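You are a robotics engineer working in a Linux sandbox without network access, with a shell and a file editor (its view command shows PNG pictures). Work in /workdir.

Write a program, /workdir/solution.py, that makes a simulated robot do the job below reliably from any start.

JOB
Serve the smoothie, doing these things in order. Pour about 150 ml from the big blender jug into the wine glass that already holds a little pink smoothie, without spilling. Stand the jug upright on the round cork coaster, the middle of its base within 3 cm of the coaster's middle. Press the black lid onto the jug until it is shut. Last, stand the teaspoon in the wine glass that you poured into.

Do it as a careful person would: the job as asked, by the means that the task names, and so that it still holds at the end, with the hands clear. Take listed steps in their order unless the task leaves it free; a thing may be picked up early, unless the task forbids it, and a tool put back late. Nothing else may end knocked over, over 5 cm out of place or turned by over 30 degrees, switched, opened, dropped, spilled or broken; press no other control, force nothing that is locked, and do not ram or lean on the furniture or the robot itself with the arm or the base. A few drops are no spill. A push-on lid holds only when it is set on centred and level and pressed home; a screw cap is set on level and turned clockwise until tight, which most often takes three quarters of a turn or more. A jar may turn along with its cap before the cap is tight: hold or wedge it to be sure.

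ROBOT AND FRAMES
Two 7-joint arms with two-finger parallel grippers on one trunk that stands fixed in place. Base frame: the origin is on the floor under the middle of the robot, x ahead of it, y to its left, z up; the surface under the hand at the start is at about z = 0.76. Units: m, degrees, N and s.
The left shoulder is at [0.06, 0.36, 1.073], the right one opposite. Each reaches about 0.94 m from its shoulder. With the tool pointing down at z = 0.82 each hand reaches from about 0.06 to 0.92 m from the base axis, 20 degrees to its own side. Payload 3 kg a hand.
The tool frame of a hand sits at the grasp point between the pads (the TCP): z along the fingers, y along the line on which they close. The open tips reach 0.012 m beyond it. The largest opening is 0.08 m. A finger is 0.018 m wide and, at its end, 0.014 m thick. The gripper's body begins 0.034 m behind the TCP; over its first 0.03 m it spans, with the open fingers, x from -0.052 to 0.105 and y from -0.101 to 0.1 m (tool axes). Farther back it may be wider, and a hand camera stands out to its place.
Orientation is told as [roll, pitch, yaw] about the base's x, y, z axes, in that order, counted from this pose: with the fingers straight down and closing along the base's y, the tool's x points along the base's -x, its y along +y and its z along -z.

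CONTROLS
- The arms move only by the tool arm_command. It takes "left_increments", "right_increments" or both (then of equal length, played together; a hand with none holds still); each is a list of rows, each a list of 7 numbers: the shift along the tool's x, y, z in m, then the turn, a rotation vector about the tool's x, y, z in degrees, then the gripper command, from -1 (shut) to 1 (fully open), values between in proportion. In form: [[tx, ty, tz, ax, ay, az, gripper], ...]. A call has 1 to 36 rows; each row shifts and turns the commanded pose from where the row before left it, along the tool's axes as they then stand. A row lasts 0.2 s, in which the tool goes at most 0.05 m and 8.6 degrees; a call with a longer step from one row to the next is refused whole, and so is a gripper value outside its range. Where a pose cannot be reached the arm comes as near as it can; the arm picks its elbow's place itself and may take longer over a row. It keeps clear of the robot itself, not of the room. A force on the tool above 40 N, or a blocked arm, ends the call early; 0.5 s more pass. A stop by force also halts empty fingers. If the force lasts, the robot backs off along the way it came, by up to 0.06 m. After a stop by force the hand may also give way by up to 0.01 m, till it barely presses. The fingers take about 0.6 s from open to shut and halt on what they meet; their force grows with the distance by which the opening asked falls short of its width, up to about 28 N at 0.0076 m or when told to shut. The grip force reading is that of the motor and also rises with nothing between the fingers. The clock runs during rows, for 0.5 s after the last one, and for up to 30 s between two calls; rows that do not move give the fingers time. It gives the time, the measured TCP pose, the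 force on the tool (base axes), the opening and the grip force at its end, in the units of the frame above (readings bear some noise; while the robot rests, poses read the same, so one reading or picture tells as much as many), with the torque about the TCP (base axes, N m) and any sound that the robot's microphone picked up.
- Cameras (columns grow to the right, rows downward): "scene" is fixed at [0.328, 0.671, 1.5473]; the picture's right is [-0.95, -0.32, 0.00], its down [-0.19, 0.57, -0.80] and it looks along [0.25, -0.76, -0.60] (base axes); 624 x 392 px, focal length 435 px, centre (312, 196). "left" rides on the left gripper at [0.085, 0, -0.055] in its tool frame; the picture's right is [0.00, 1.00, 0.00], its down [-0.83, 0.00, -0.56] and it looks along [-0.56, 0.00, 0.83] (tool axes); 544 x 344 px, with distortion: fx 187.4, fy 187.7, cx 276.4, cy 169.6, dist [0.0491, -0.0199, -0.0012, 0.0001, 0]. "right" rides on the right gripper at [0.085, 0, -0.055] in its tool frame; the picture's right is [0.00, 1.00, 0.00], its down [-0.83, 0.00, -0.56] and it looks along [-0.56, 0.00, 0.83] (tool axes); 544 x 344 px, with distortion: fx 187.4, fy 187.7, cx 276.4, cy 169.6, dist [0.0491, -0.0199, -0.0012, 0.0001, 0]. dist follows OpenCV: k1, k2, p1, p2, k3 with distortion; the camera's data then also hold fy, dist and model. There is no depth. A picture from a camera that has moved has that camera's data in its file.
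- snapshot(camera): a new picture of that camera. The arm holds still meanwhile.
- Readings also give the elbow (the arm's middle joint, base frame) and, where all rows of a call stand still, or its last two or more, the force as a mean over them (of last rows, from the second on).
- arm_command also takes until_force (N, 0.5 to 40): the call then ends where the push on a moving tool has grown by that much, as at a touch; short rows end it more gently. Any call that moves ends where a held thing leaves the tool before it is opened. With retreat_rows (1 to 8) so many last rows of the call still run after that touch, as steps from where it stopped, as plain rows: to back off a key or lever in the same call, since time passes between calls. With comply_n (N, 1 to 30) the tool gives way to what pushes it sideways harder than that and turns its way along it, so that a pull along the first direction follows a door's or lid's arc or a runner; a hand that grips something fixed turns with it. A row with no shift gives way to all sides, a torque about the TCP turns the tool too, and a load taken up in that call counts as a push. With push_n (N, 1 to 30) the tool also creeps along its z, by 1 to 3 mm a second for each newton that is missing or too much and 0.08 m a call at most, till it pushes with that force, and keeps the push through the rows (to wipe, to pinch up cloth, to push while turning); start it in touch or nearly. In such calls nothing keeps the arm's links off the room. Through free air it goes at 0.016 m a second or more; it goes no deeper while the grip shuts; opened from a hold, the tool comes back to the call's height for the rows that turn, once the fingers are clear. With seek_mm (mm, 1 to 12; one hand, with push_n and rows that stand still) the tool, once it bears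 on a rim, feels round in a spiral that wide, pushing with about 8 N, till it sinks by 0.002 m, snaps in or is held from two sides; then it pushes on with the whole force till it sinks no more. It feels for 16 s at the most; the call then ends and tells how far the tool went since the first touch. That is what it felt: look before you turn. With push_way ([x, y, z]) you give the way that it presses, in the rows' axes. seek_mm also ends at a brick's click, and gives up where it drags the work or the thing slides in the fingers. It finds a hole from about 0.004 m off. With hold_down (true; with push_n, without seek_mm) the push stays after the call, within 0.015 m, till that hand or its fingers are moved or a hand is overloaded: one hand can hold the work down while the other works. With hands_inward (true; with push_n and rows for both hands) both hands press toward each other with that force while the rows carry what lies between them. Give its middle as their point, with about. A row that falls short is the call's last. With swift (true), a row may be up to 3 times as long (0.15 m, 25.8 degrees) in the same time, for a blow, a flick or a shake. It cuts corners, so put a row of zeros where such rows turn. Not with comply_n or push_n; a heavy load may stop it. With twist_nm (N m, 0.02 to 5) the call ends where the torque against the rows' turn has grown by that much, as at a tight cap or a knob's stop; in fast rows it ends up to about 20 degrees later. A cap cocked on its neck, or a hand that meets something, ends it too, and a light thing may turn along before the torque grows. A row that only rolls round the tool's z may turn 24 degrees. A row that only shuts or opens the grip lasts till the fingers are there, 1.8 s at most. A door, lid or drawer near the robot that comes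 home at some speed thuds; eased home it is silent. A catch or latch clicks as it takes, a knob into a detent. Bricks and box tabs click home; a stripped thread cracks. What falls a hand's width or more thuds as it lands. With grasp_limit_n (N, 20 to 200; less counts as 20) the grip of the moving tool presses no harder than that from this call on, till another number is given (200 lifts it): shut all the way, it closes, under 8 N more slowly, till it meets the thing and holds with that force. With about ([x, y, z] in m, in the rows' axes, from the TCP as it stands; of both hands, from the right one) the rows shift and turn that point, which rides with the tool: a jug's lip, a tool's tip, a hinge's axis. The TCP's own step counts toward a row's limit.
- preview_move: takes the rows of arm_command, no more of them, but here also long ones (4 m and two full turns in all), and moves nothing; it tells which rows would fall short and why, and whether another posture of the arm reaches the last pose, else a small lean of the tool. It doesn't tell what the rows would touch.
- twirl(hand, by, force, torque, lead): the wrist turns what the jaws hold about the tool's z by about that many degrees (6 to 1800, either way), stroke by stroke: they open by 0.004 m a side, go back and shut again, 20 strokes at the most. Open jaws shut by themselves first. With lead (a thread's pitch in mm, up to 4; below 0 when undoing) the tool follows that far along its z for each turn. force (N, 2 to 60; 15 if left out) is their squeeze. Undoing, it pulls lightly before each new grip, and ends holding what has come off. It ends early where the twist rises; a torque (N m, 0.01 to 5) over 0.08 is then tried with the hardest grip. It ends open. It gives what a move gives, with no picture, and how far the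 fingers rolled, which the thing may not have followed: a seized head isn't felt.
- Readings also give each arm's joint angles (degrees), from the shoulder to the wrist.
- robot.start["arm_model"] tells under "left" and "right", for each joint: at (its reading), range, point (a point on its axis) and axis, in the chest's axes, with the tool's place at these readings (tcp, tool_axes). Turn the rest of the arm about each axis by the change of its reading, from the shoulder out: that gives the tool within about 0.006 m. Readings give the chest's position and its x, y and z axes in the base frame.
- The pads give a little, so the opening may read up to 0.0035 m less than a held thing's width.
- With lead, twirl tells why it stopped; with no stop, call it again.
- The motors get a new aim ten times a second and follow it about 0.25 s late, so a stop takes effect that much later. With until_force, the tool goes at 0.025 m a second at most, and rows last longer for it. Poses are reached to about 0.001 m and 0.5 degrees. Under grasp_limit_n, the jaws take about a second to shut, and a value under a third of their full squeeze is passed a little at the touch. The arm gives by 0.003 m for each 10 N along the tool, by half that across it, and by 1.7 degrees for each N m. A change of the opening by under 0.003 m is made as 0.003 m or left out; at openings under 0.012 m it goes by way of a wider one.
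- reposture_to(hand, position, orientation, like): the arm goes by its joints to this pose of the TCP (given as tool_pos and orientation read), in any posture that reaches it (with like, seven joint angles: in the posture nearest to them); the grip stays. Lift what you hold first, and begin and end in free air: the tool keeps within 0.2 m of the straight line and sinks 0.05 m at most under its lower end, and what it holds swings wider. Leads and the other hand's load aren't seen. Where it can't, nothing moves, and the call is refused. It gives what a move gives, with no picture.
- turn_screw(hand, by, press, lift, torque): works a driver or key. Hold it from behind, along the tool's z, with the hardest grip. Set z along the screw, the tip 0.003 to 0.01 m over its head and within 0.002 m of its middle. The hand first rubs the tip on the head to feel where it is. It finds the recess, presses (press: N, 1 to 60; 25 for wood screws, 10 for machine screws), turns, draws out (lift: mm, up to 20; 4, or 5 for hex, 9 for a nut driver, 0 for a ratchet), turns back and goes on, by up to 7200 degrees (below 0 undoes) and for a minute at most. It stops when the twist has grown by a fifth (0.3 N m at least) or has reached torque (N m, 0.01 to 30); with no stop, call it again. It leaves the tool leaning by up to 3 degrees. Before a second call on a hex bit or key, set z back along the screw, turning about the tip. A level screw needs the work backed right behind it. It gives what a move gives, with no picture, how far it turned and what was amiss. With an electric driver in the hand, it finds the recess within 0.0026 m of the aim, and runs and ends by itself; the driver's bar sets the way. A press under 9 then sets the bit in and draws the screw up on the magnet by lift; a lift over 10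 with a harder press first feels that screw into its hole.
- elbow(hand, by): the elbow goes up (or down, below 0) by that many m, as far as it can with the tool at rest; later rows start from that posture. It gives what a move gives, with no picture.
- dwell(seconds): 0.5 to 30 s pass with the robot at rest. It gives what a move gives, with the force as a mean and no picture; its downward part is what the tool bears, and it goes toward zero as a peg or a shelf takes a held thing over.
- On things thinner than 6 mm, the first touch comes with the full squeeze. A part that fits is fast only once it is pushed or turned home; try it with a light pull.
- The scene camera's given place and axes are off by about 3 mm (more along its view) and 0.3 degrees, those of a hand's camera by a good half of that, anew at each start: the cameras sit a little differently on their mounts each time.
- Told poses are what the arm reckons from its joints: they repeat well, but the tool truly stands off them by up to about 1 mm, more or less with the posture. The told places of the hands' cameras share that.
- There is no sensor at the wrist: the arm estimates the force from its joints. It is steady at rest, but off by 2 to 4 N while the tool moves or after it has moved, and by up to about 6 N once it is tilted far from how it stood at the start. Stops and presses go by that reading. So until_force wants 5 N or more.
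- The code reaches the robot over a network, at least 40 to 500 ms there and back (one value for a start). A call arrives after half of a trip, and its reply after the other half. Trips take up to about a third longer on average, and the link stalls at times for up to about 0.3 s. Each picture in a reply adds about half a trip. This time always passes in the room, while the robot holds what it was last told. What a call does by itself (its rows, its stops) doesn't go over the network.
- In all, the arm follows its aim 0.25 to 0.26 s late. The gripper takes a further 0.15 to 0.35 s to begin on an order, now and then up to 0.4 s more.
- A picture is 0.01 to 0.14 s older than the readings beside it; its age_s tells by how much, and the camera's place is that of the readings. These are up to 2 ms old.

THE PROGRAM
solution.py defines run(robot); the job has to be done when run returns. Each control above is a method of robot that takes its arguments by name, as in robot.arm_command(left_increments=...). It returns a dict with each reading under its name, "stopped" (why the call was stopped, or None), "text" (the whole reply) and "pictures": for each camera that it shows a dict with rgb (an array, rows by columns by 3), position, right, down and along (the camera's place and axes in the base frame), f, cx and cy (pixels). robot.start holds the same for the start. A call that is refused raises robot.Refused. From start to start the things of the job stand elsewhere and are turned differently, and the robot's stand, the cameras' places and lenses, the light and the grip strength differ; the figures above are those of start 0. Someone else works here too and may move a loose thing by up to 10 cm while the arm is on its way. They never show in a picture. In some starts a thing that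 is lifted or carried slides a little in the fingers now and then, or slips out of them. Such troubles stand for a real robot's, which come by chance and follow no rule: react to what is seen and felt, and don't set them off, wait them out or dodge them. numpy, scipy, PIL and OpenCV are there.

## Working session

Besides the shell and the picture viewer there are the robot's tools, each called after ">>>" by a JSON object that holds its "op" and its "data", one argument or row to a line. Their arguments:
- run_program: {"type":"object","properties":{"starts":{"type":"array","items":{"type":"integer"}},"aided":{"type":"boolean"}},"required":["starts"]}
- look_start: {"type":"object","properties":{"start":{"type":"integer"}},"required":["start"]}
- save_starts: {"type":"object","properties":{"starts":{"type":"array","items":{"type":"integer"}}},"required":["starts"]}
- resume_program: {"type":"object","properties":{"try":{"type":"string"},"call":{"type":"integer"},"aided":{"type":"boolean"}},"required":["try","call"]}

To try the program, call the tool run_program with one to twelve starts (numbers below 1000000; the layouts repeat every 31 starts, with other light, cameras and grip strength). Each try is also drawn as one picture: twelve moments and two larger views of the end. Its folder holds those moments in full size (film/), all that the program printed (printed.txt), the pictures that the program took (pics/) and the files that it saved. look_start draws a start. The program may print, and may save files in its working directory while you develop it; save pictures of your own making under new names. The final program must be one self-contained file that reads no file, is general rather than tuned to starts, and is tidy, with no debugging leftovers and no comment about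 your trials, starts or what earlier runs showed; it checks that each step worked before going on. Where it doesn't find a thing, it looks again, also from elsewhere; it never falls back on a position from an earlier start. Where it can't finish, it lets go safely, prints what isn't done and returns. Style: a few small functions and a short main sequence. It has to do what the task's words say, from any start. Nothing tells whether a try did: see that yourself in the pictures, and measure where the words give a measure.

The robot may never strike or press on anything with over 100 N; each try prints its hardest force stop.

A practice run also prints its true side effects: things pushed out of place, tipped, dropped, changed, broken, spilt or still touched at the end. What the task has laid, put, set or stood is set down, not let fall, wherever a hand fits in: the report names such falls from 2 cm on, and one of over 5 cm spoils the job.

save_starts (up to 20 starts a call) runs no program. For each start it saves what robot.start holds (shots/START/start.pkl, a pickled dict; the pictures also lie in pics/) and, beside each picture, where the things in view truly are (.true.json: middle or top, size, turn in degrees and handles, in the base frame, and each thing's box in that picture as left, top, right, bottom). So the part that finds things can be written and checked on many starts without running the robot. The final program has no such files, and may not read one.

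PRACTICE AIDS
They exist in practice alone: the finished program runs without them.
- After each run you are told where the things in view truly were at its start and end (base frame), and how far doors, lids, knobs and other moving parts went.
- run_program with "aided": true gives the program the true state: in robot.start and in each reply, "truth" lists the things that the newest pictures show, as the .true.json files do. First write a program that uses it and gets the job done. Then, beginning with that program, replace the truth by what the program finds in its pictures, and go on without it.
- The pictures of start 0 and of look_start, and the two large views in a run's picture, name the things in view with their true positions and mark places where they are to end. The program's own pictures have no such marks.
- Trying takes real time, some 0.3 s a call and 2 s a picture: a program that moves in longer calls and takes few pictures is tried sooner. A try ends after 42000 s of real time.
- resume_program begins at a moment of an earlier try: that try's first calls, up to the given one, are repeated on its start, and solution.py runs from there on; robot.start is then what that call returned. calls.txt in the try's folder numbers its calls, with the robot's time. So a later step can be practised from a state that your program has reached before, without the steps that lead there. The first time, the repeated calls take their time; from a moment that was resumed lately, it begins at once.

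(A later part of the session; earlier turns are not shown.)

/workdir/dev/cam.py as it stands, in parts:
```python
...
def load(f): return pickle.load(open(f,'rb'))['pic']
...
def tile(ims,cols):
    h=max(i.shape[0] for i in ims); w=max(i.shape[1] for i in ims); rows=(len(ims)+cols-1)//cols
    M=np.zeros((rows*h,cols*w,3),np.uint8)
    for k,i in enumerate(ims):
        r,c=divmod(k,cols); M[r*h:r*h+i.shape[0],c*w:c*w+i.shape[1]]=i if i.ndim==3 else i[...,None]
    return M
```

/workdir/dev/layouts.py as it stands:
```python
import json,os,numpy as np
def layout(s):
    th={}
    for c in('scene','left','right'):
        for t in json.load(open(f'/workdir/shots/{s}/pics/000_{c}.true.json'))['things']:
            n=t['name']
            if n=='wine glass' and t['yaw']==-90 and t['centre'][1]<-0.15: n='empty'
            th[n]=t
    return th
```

View /workdir/v/a.png

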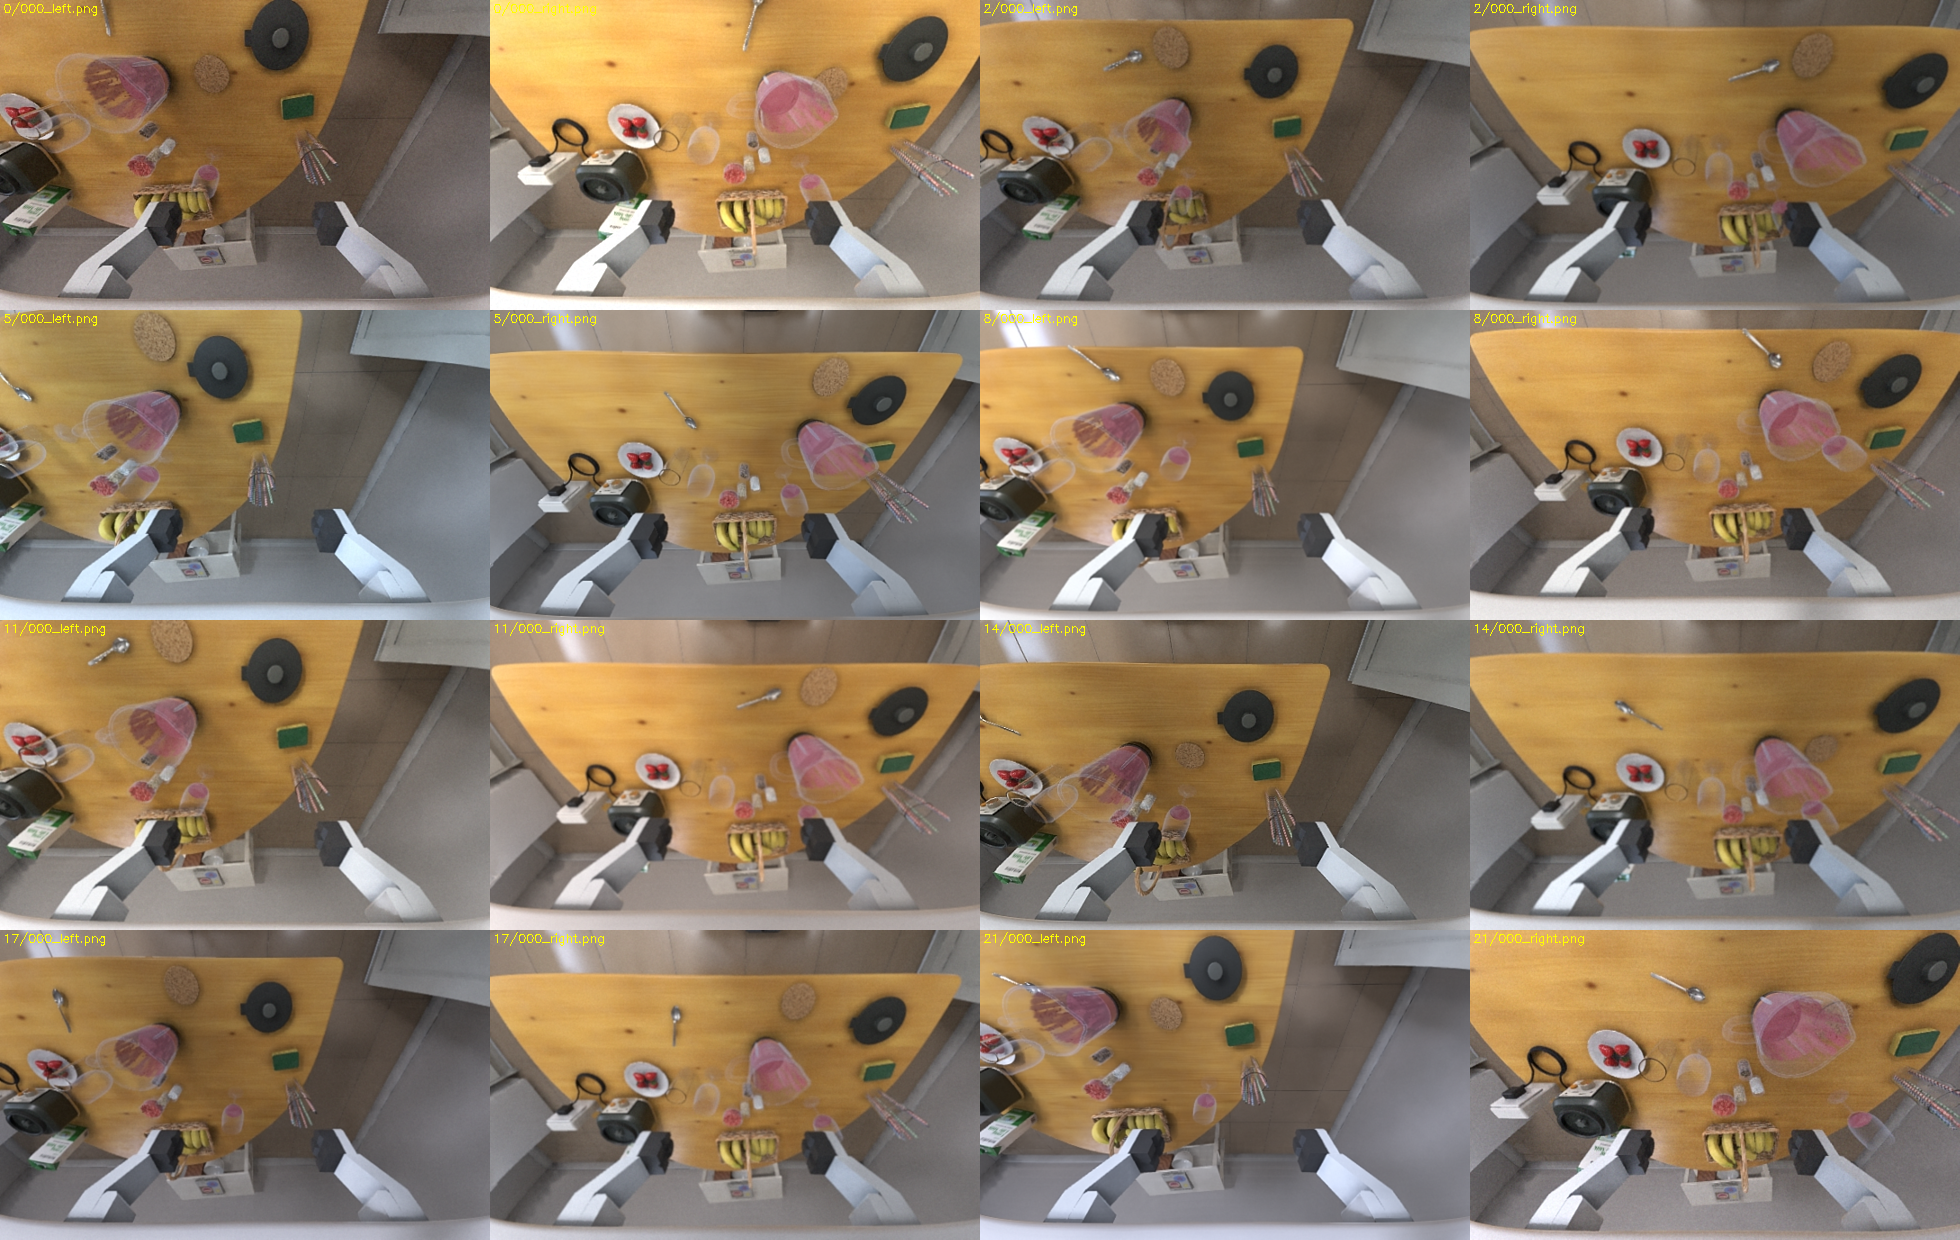

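View /workdir/v/b.png

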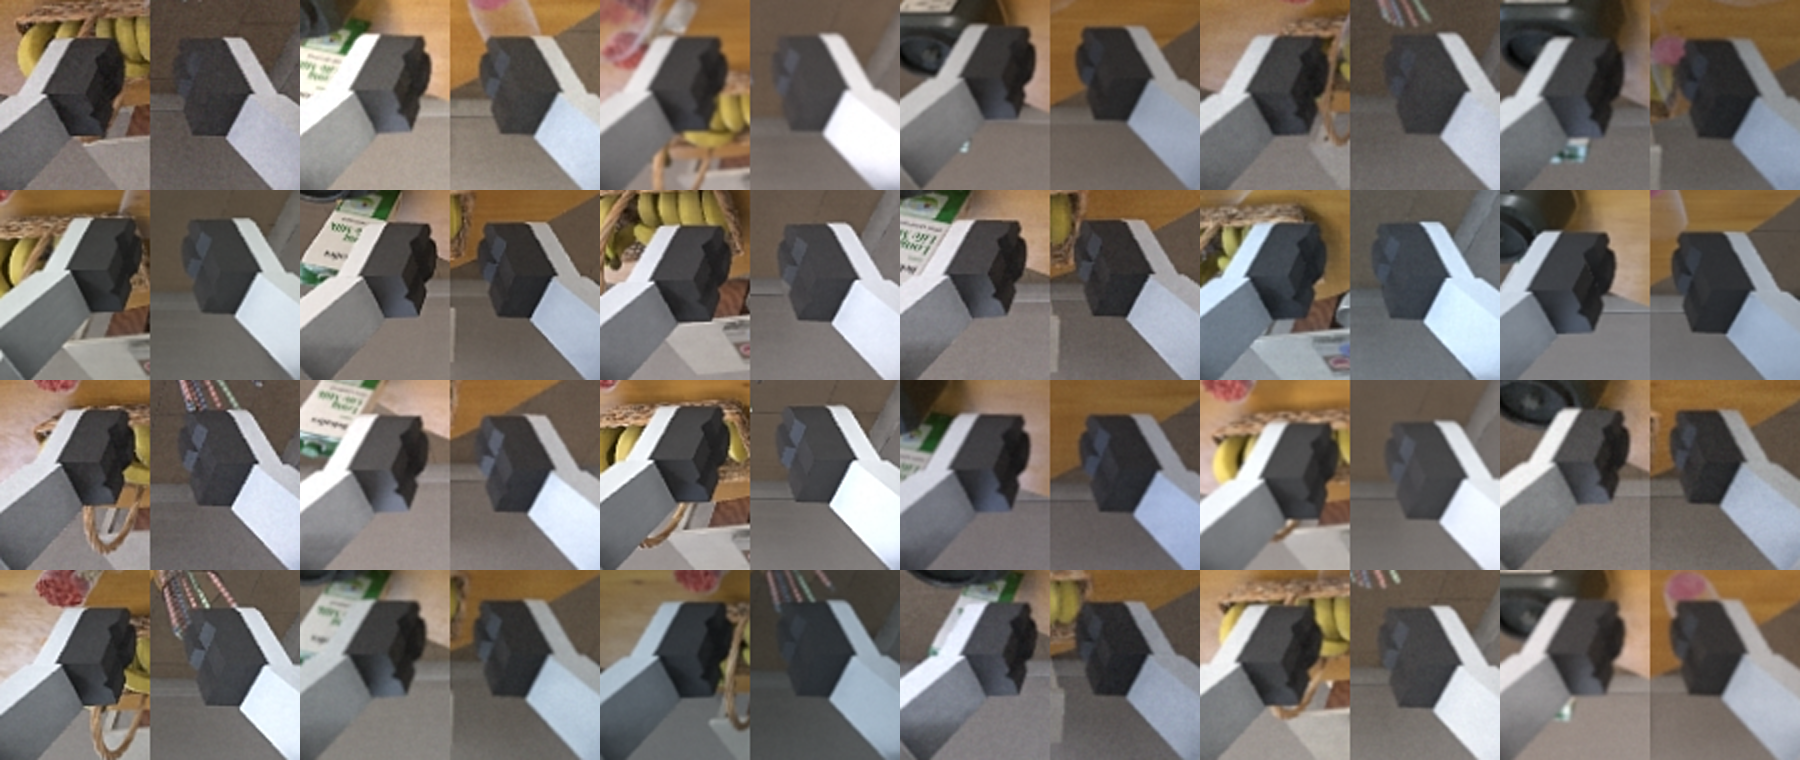

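```bash
cd /workdir; python3 - <<'EOF'
import sys; sys.path.insert(0,'dev')
from cam import *
ims=[]
for f in ('shots/2/pics/000_left.png','shots/17/pics/000_right.png','runs/009_start25/pics/106_left.png','runs/012_start25/pics/150_left.png','runs/011_start25/pics/106_right.png'):
    im=cv2.imread(f); x=cv2.GaussianBlur(im.astype(np.float32),(0,0),0.7); B,G,R=x[...,0],x[...,1],x[...,2]; S=R+G+B+30
    m=(R+B-2*G)/S; b=(B-(R+G)/2)/S
    r=b-cv2.GaussianBlur(b,(0,0),5)
    ims+=[im,np.clip(80+m*600,0,255).astype(np.uint8),np.clip(200+b*700,0,255).astype(np.uint8),np.clip(128+r*4000,0,255).astype(np.uint8)]
cv2.imwrite('v/a.png',cv2.resize(tile(ims,4),None,fx=0.9,fy=0.9,interpolation=cv2.INTER_AREA))
EOF
```

```text
(no output)
```

View /workdir/v/a.png

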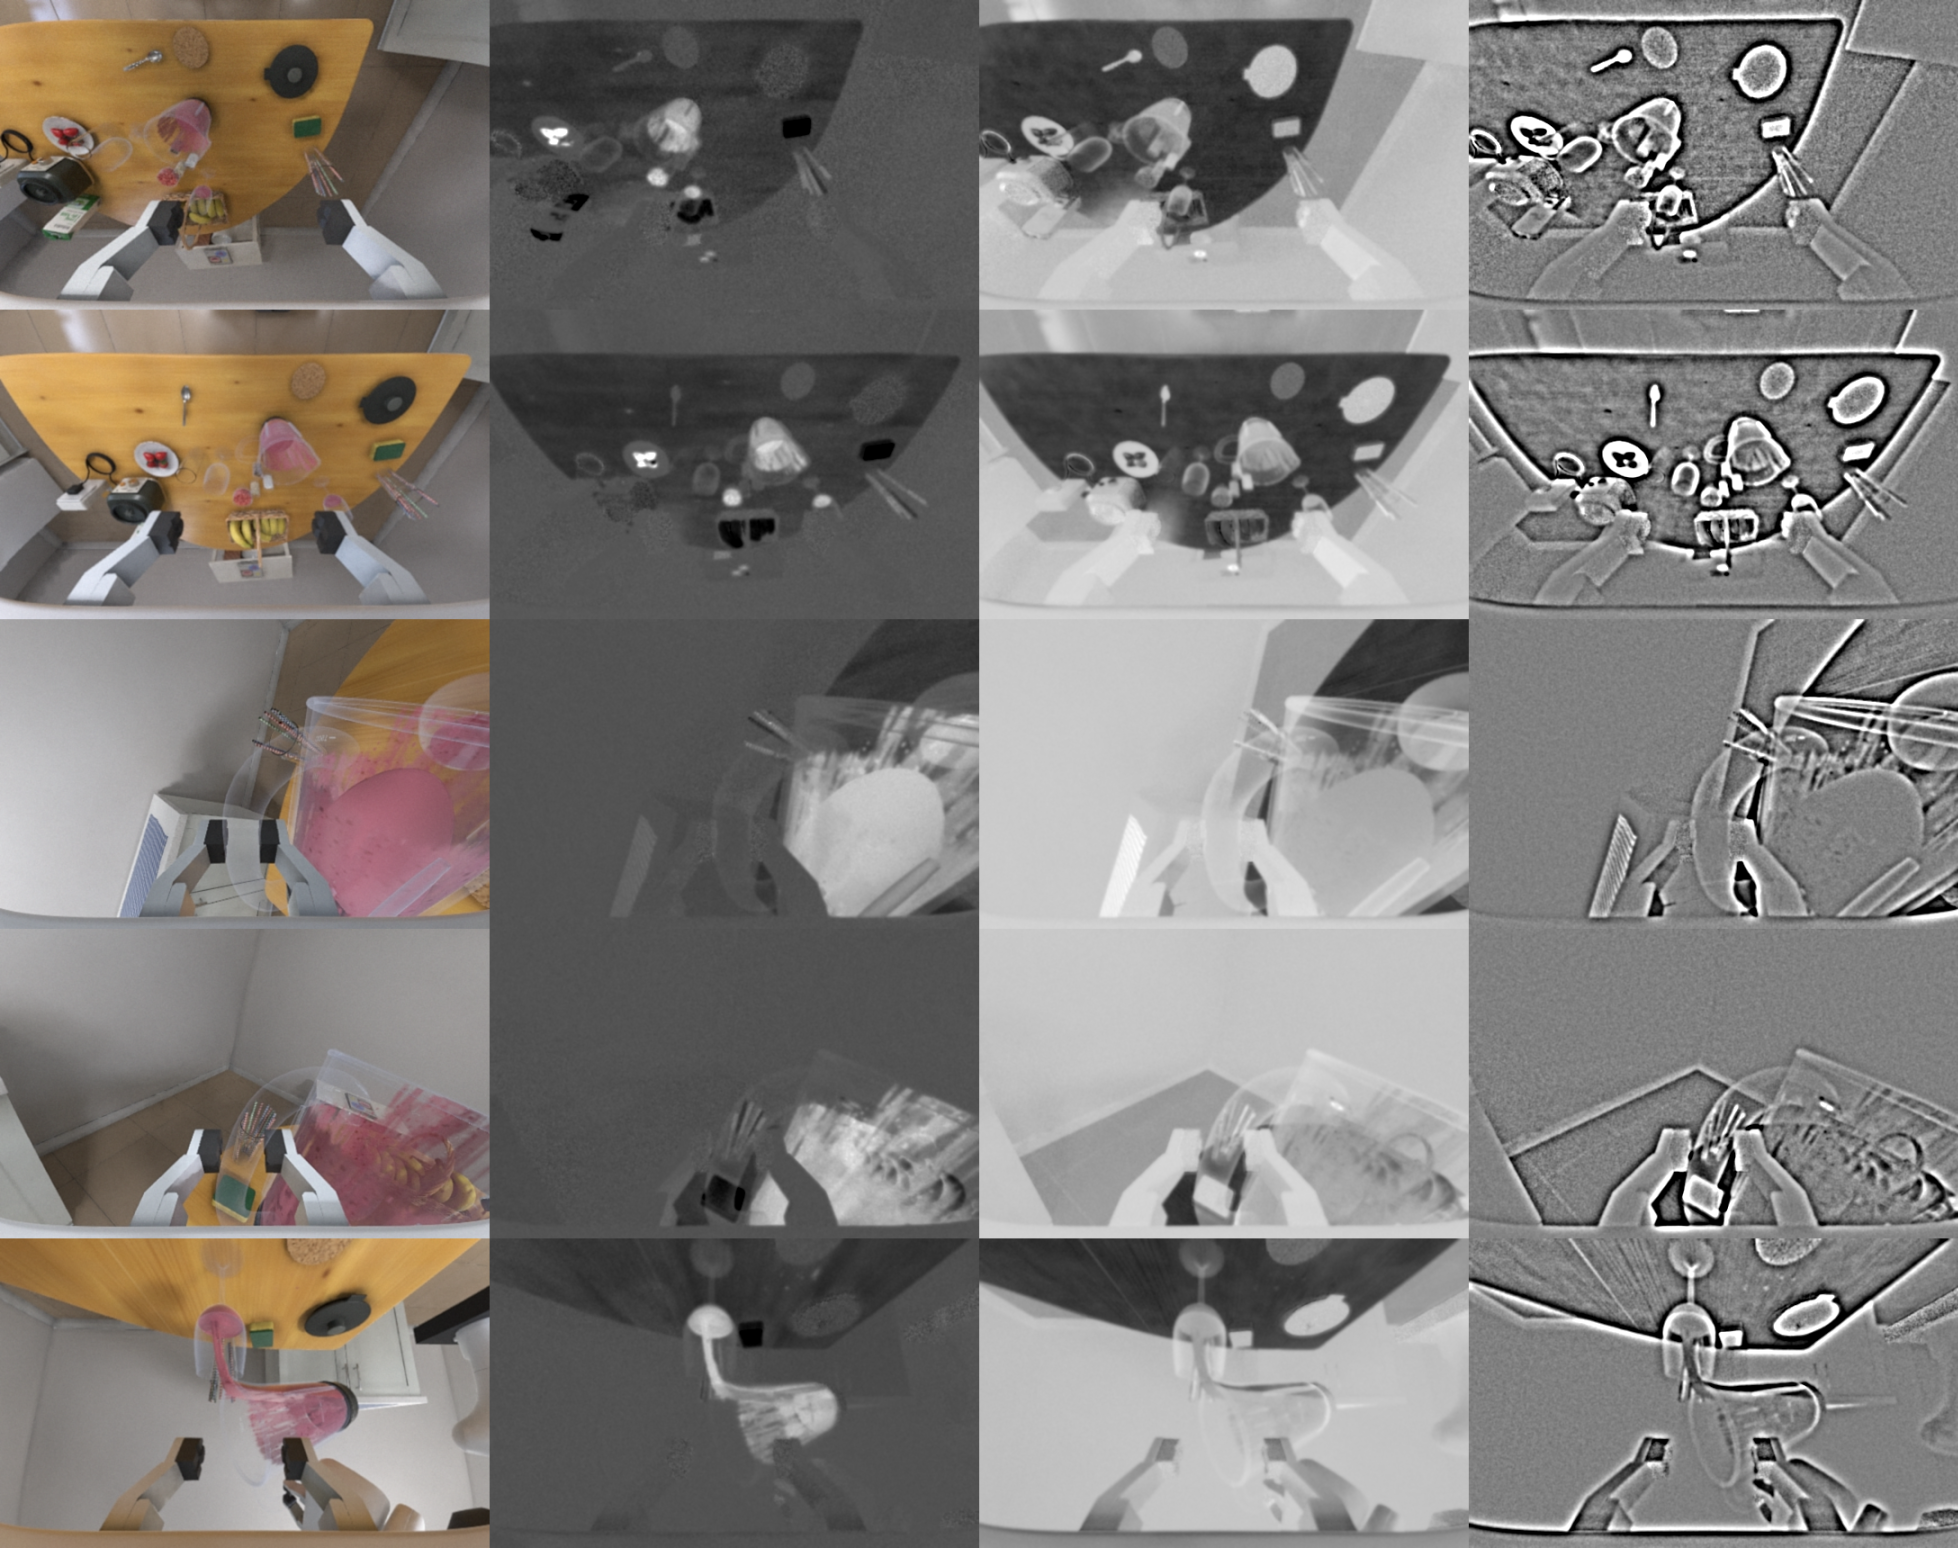

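```bash
mkdir -p /workdir/src; cd /workdir; cat > src/00_head.py <<'EOF'
"""Serve the smoothie: pour 150 ml, stand the jug on the coaster, shut it, put the spoon in the glass.

The right hand turns the jug on the table, and then lends its camera while the left hand
pours. Things are found by laying outlines of their known shapes over the pictures.
"""
import cv2
import numpy as np
from scipy.spatial.transform import Rotation

TABLE = 0.76
X, Y, UP = np.eye(3)
DOWNWARD = np.diag([-1.0, 1.0, -1.0])  # the tool's axes at roll = pitch = yaw = 0
SHOULDER = {"left": np.array([0.06, 0.36, 1.073]), "right": np.array([0.06, -0.36, 1.073])}


class Failed(Exception):
    """A step that could not be done."""


# ---------------------------------------------------------------- geometry

def unit(v):
    return v / np.linalg.norm(v, axis=-1, keepdims=True)


def turn(axis, degrees):
    return Rotation.from_rotvec(unit(axis) * degrees, degrees=True).as_matrix()


def angle_between(a, b):
    return np.degrees(Rotation.from_matrix(a.T @ b).magnitude())


def toward(degrees):
    """Level unit vectors with these headings."""
    a = np.radians(degrees)
    return np.stack([np.cos(a), np.sin(a), np.zeros_like(a)], -1)


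def heading_of(v):
    return np.degrees(np.arctan2(v[1], v[0]))


def at_height(point, z):
    return np.array([point[0], point[1], z])


def apart(a, b):
    """Distance between two places, seen from above."""
    return np.hypot(*(a - b)[:2])


EOF
cat > src/10_view.py <<'EOF'
# ---------------------------------------------------------------- pictures

PINK, BLUE, LIGHT = range(3)
ROUND = toward(np.arange(0.0, 360.0, 10.0))


class View:
    """A picture whose pinkness, blueness and lightness can be read at points of the room."""

    def __init__(self, picture, shift=0.0):
        self.picture = picture
        self.eye = np.array(picture["position"]) + shift
        self.axes = np.array([picture[k] for k in ("right", "down", "along")]).T
        r, g, b = cv2.split(cv2.GaussianBlur(picture["rgb"].astype(np.float32), (0, 0), 0.7))
        total = r + g + b + 30
        self.colours = cv2.merge([(r + b - 2 * g) / total, (b - (r + g) / 2) / total, np.log(total)])

    def pixels(self, points):
        c = self.picture
        x, y, z = np.moveaxis(((points - self.eye) @ self.axes).astype(np.float32), -1, 0)
        z = np.maximum(z, np.hypot(x, y) / 2)
        x, y = x / z, y / z
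        k1, k2, p1, p2, k3 = (float(k) for k in c.get("dist", [0] * 5))
        r2 = x * x + y * y
        radial = 1 + r2 * (k1 + r2 * (k2 + r2 * k3))
        u = x * radial + 2 * p1 * x * y + p2 * (r2 + 2 * x * x)
        v = y * radial + 2 * p2 * x * y + p1 * (r2 + 2 * y * y)
        return np.stack([c["f"] * u + c["cx"], c.get("fy", c["f"]) * v + c["cy"]], -1).astype(np.float32) - 0.5

    def read(self, points):
        """The colours at these points; NaN where they can't be seen."""
        grid = self.pixels(points).reshape(len(points), -1, 2)
        seen = cv2.remap(self.colours, grid, None, cv2.INTER_LINEAR, borderValue=(np.nan,) * 3)
        return seen.reshape(points.shape)

    def hide(self, corners):
        outline = cv2.convexHull(self.pixels(corners).round().astype(np.int32))
        cv2.fillConvexPoly(self.colours, outline, (np.nan,) * 3)

    def hide_gripper(self, position, axes, width):
        for side in (-1, 1):
            finger = [[x, side * (width / 2 + y), z] for x in (-0.012, 0.012)
                      for y, z in ((-0.002, 0.014), (0.016, 0.014), (-0.002, -0.012), (0.012, -0.036), (0.03, -0.03))]
            self.hide(position + np.array(finger) @ axes.T)
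        self.colours[-32:] = np.nan


def vote(values, scale):
    """Mean of soft votes from -1 to 1 along the last axis; unseen points abstain."""
    return np.nan_to_num(np.tanh(values / scale)).mean(-1)


def search(score, start, spread, rounds=7, count=400):
    """The best parameters near `start` and their score, by ever narrower random draws."""
    draws = np.random.default_rng(0)
    best, spread = np.array(start, float), np.array(spread, float)
    for _ in range(rounds):
        trials = best + spread * draws.uniform(-1, 1, (count, len(best)))
        trials[0] = best
        scores = score(trials)
        best, spread = trials[scores.argmax()], spread * 0.55
    return best, scores.max()


def camera_shift(picture, position, axes, width):
    """How far a hand's camera sits off its told place (tool axes), from the edges of the pads."""
    view = View(picture)
    steps = np.linspace(-0.007, 0.007, 8)
    edge = np.array([[0.009, PAD_A, s + PAD_Z] for s in steps] + [[s, PAD_C, PAD_ZC] for s in steps]) + width / 2 * Y

    def score(shifts):
        def light(outward):
            both = np.r_[edge + outward * Y, (edge + outward * Y) * [1, -1, 1]]
            return view.read(position + (both - shifts[:, None]) @ axes.T)[..., LIGHT]
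        return vote(light(0.0008) - light(-0.0008), 1.0)
    return search(score, np.zeros(3), [0.006] * 3, count=800)[0]


PAD_A,PAD_C,PAD_Z,PAD_ZC=0.0095,0.008,0.0,-0.009
EOF
cat > dev/lab.py <<'EOF'
import sys,pickle,json,glob,os; sys.path.insert(0,'/workdir/dev')
import numpy as np, cv2
np.set_printoptions(precision=4, suppress=True, linewidth=200)
from cam import tile
from layouts import layout
def src(*names):
    return ''.join(open(f).read() for n in names for f in sorted(glob.glob(f'/workdir/src/{n}*.py')))
def start(s): return pickle.load(open(f'/workdir/shots/{s}/start.pkl','rb'))
def canvas(v,k=2): return cv2.resize(v.picture['rgb'][...,::-1],None,fx=k,fy=k,interpolation=cv2.INTER_CUBIC)
def dots(im,v,P,col=(0,255,0),k=2,r=1):
    for u in v.pixels(np.asarray(P,float).reshape(-1,3)):
        if np.all(np.abs(u)<3000): cv2.circle(im,tuple(int(round(a)) for a in (u+0.5)*k-0.5),r,col,-1)
    return im
EOF
cat > dev/t_cal.py <<'EOF'
from lab import *
exec(src('00','10'))
def tool(st,h): return np.array(st[h+'_tool_pos']),Rotation.from_euler('xyz',st[h+'_orientation'],degrees=True).as_matrix()@DOWNWARD,st[h+'_gripper_width']
out=[];ims=[]
for s in range(40):
    st=start(s)
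    for h in('left','right'):
        p,R,w=tool(st,h); pic=st['pictures'][h]; d=camera_shift(pic,p,R,w); out.append(d)
        if s<3 or s==25:
            print(s,h,d,R.T@(pic['position']-p),pic['f'],pic['cx'],pic['cy'])
            v=View(pic,R@d); steps = np.linspace(-0.007, 0.007, 8)
            e=np.array([[0.009, PAD_A, s + PAD_Z] for s in steps] + [[s, PAD_C, PAD_ZC] for s in steps]) + w / 2 * Y
            im=canvas(v,3); dots(im,v,p+np.r_[e,e*[1,-1,1]]@R.T,k=3); v.hide_gripper(p,R,w)
            m=cv2.resize(np.isnan(v.colours[...,0]).astype(np.uint8),None,fx=3,fy=3,interpolation=0); cv2.drawContours(im,cv2.findContours(m,1,1)[0],-1,(0,0,255),1)
            ims.append(im[600:,100:-100])
out=np.array(out); print(out.mean(0),out.std(0),np.abs(out-out.mean(0)).max(0))
cv2.imwrite('v/a.png',tile(ims[:3],1))
EOF
python3 dev/t_cal.py
```

```text
0 left [-0.0005  0.0011 -0.0028] [ 0.0863  0.     -0.0546] 187.4 276.4 169.6
0 right [-0.0002 -0.001  -0.0014] [ 0.0853  0.0002 -0.0561] 187.4 276.4 169.6
1 left [ 0.0031  0.0014 -0.0042] [ 0.084  -0.0004 -0.0548] 187.4 276.4 169.6
1 right [ 0.0009 -0.0004 -0.0052] [ 0.0851 -0.0004 -0.0562] 187.4 276.4 169.6
2 left [-0.0017  0.0001 -0.0013] [ 0.0851 -0.0012 -0.0549] 187.4 276.4 169.6
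2 right [-0.0005  0.0008  0.    ] [ 0.0853 -0.0003 -0.0561] 187.4 276.4 169.6
25 left [ 0.0014  0.0029 -0.0028] [ 0.0843  0.0007 -0.055 ] 187.4 276.4 169.6
25 right [ 0.0013  0.0038 -0.0033] [ 0.0848  0.     -0.056 ] 187.4 276.4 169.6
[ 0.0007  0.     -0.0027] [0.0016 0.0013 0.0016] [0.0057 0.0038 0.0042]
```

View /workdir/v/a.png

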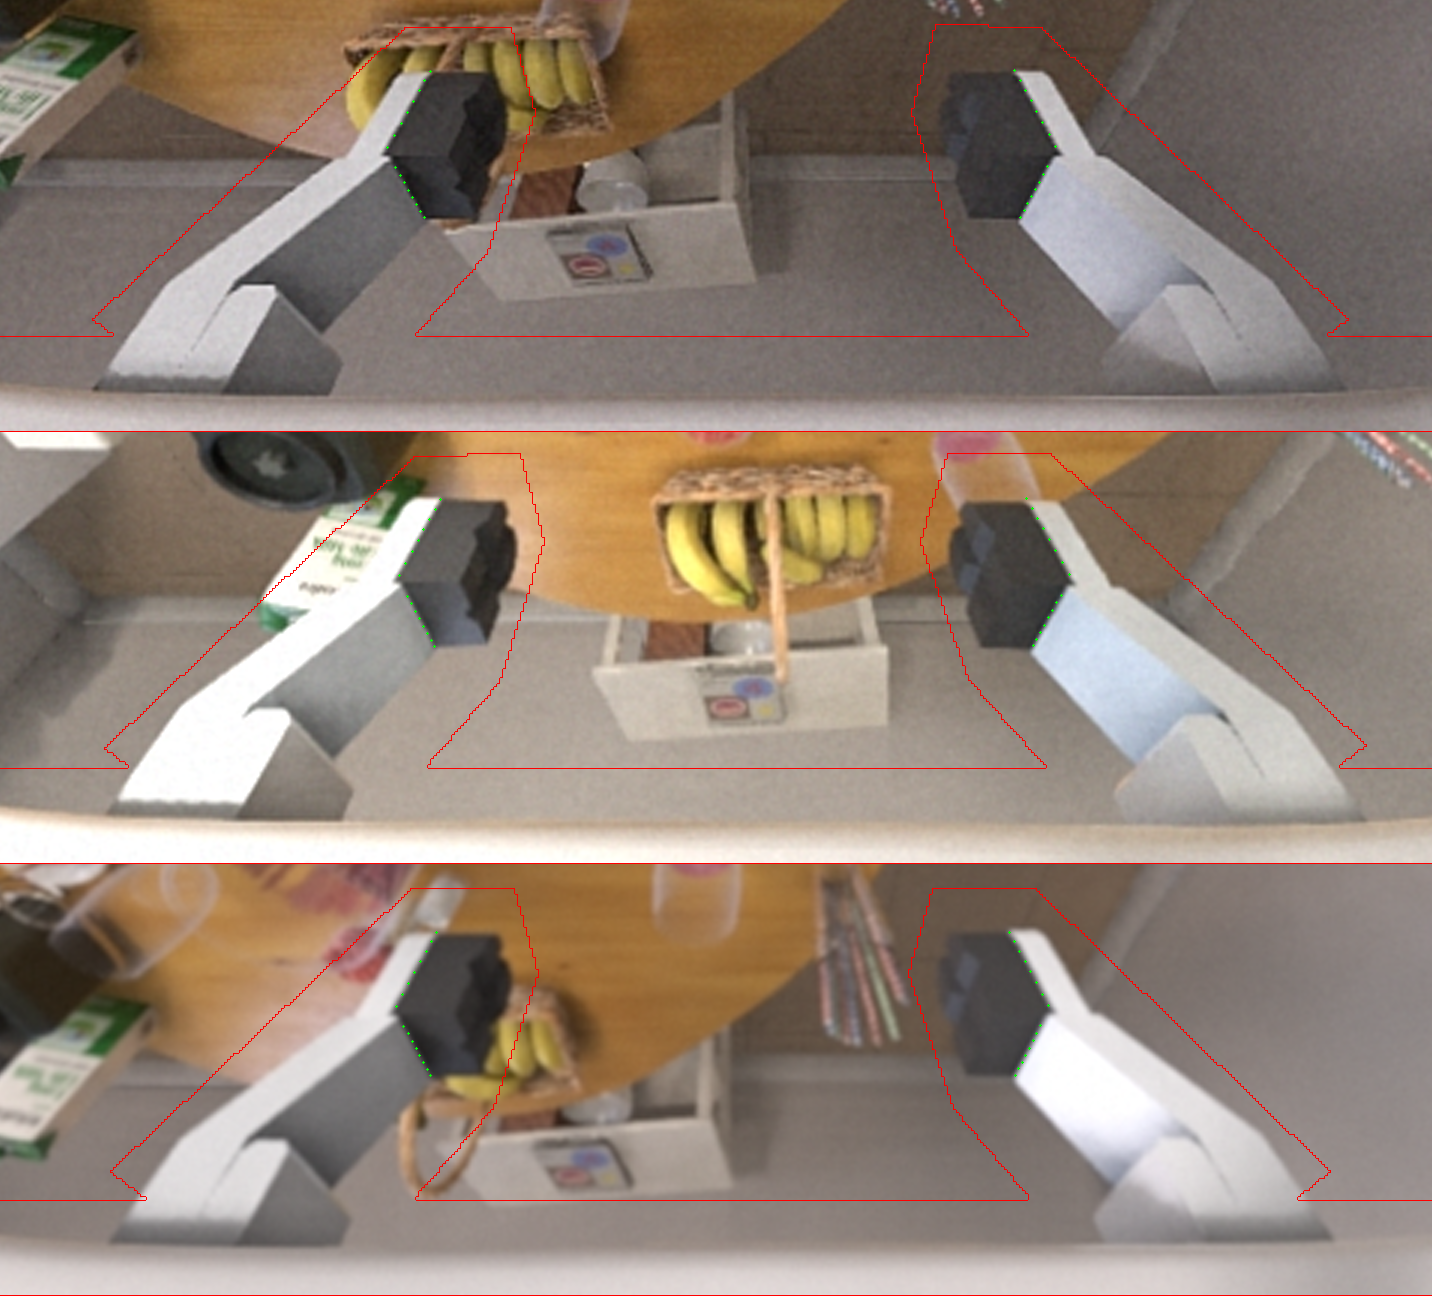

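```bash
cd /workdir; ls; ls dev src runs; cat src/00_head.py; cat src/10_view.py
```

```text
dev
pics
runs
shots
solution.py
src
start0
v
dev:
base.py
cam.py
e1.py
e10.py
e11.py
e12.py
e13.py
e2.py
e3.py
e4.py
e5.py
e6.py
e7.py
e8.py
e9.py
ex.py
kin.py
lab.py
layouts.py
mont.py
plan0.py
t_cal.py
tab.py

runs:
003_start0
004_start25
005_start25
006_start25
007_start25
008_start25
009_start25
010_start25
011_start25
012_start25
013_start25
014_start25
015_start25
016_start25
017_start25

src:
00_head.py
10_view.py
"""Serve the smoothie: pour 150 ml, stand the jug on the coaster, shut it, put the spoon in the glass.

The right hand turns the jug on the table, and then lends its camera while the left hand
pours. Things are found by laying outlines of their known shapes over the pictures.
"""
import cv2
import numpy as np
from scipy.spatial.transform import Rotation

TABLE = 0.76
X, Y, UP = np.eye(3)
DOWNWARD = np.diag([-1.0, 1.0, -1.0])  # the tool's axes at roll = pitch = yaw = 0
SHOULDER = {"left": np.array([0.06, 0.36, 1.073]), "right": np.array([0.06, -0.36, 1.073])}


class Failed(Exception):
    """A step that could not be done."""


# ---------------------------------------------------------------- geometry

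def unit(v):
    return v / np.linalg.norm(v, axis=-1, keepdims=True)


def turn(axis, degrees):
    return Rotation.from_rotvec(unit(axis) * degrees, degrees=True).as_matrix()


def angle_between(a, b):
    return np.degrees(Rotation.from_matrix(a.T @ b).magnitude())


def toward(degrees):
    """Level unit vectors with these headings."""
    a = np.radians(degrees)
    return np.stack([np.cos(a), np.sin(a), np.zeros_like(a)], -1)


def heading_of(v):
    return np.degrees(np.arctan2(v[1], v[0]))


def at_height(point, z):
    return np.array([point[0], point[1], z])


def apart(a, b):
    """Distance between two places, seen from above."""
    return np.hypot(*(a - b)[:2])


# ---------------------------------------------------------------- pictures

PINK, BLUE, LIGHT = range(3)
ROUND = toward(np.arange(0.0, 360.0, 10.0))


class View:
    """A picture whose pinkness, blueness and lightness can be read at points of the room."""

    def __init__(self, picture, shift=0.0):
        self.picture = picture
        self.eye = np.array(picture["position"]) + shift
        self.axes = np.array([picture[k] for k in ("right", "down", "along")]).T
        r, g, b = cv2.split(cv2.GaussianBlur(picture["rgb"].astype(np.float32), (0, 0), 0.7))
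        total = r + g + b + 30
        self.colours = cv2.merge([(r + b - 2 * g) / total, (b - (r + g) / 2) / total, np.log(total)])

    def pixels(self, points):
        c = self.picture
        x, y, z = np.moveaxis(((points - self.eye) @ self.axes).astype(np.float32), -1, 0)
        z = np.maximum(z, np.hypot(x, y) / 2)
        x, y = x / z, y / z
        k1, k2, p1, p2, k3 = (float(k) for k in c.get("dist", [0] * 5))
        r2 = x * x + y * y
        radial = 1 + r2 * (k1 + r2 * (k2 + r2 * k3))
        u = x * radial + 2 * p1 * x * y + p2 * (r2 + 2 * x * x)
        v = y * radial + 2 * p2 * x * y + p1 * (r2 + 2 * y * y)
        return np.stack([c["f"] * u + c["cx"], c.get("fy", c["f"]) * v + c["cy"]], -1).astype(np.float32) - 0.5

    def read(self, points):
        """The colours at these points; NaN where they can't be seen."""
        grid = self.pixels(points).reshape(len(points), -1, 2)
        seen = cv2.remap(self.colours, grid, None, cv2.INTER_LINEAR, borderValue=(np.nan,) * 3)
        return seen.reshape(points.shape)

    def hide(self, corners):
        outline = cv2.convexHull(self.pixels(corners).round().astype(np.int32))
        cv2.fillConvexPoly(self.colours, outline, (np.nan,) * 3)

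    def hide_gripper(self, position, axes, width):
        for side in (-1, 1):
            finger = [[x, side * (width / 2 + y), z] for x in (-0.012, 0.012)
                      for y, z in ((-0.002, 0.014), (0.016, 0.014), (-0.002, -0.012), (0.012, -0.036), (0.03, -0.03))]
            self.hide(position + np.array(finger) @ axes.T)
        self.colours[-32:] = np.nan


def vote(values, scale):
    """Mean of soft votes from -1 to 1 along the last axis; unseen points abstain."""
    return np.nan_to_num(np.tanh(values / scale)).mean(-1)


def search(score, start, spread, rounds=7, count=400):
    """The best parameters near `start` and their score, by ever narrower random draws."""
    draws = np.random.default_rng(0)
    best, spread = np.array(start, float), np.array(spread, float)
    for _ in range(rounds):
        trials = best + spread * draws.uniform(-1, 1, (count, len(best)))
        trials[0] = best
        scores = score(trials)
        best, spread = trials[scores.argmax()], spread * 0.55
    return best, scores.max()


def camera_shift(picture, position, axes, width):
    """How far a hand's camera sits off its told place (tool axes), from the edges of the pads."""
    view = View(picture)
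    steps = np.linspace(-0.007, 0.007, 8)
    edge = np.array([[0.009, PAD_A, s + PAD_Z] for s in steps] + [[s, PAD_C, PAD_ZC] for s in steps]) + width / 2 * Y

    def score(shifts):
        def light(outward):
            both = np.r_[edge + outward * Y, (edge + outward * Y) * [1, -1, 1]]
            return view.read(position + (both - shifts[:, None]) @ axes.T)[..., LIGHT]
        return vote(light(0.0008) - light(-0.0008), 1.0)
    return search(score, np.zeros(3), [0.006] * 3, count=800)[0]


PAD_A,PAD_C,PAD_Z,PAD_ZC=0.0095,0.008,0.0,-0.009
```

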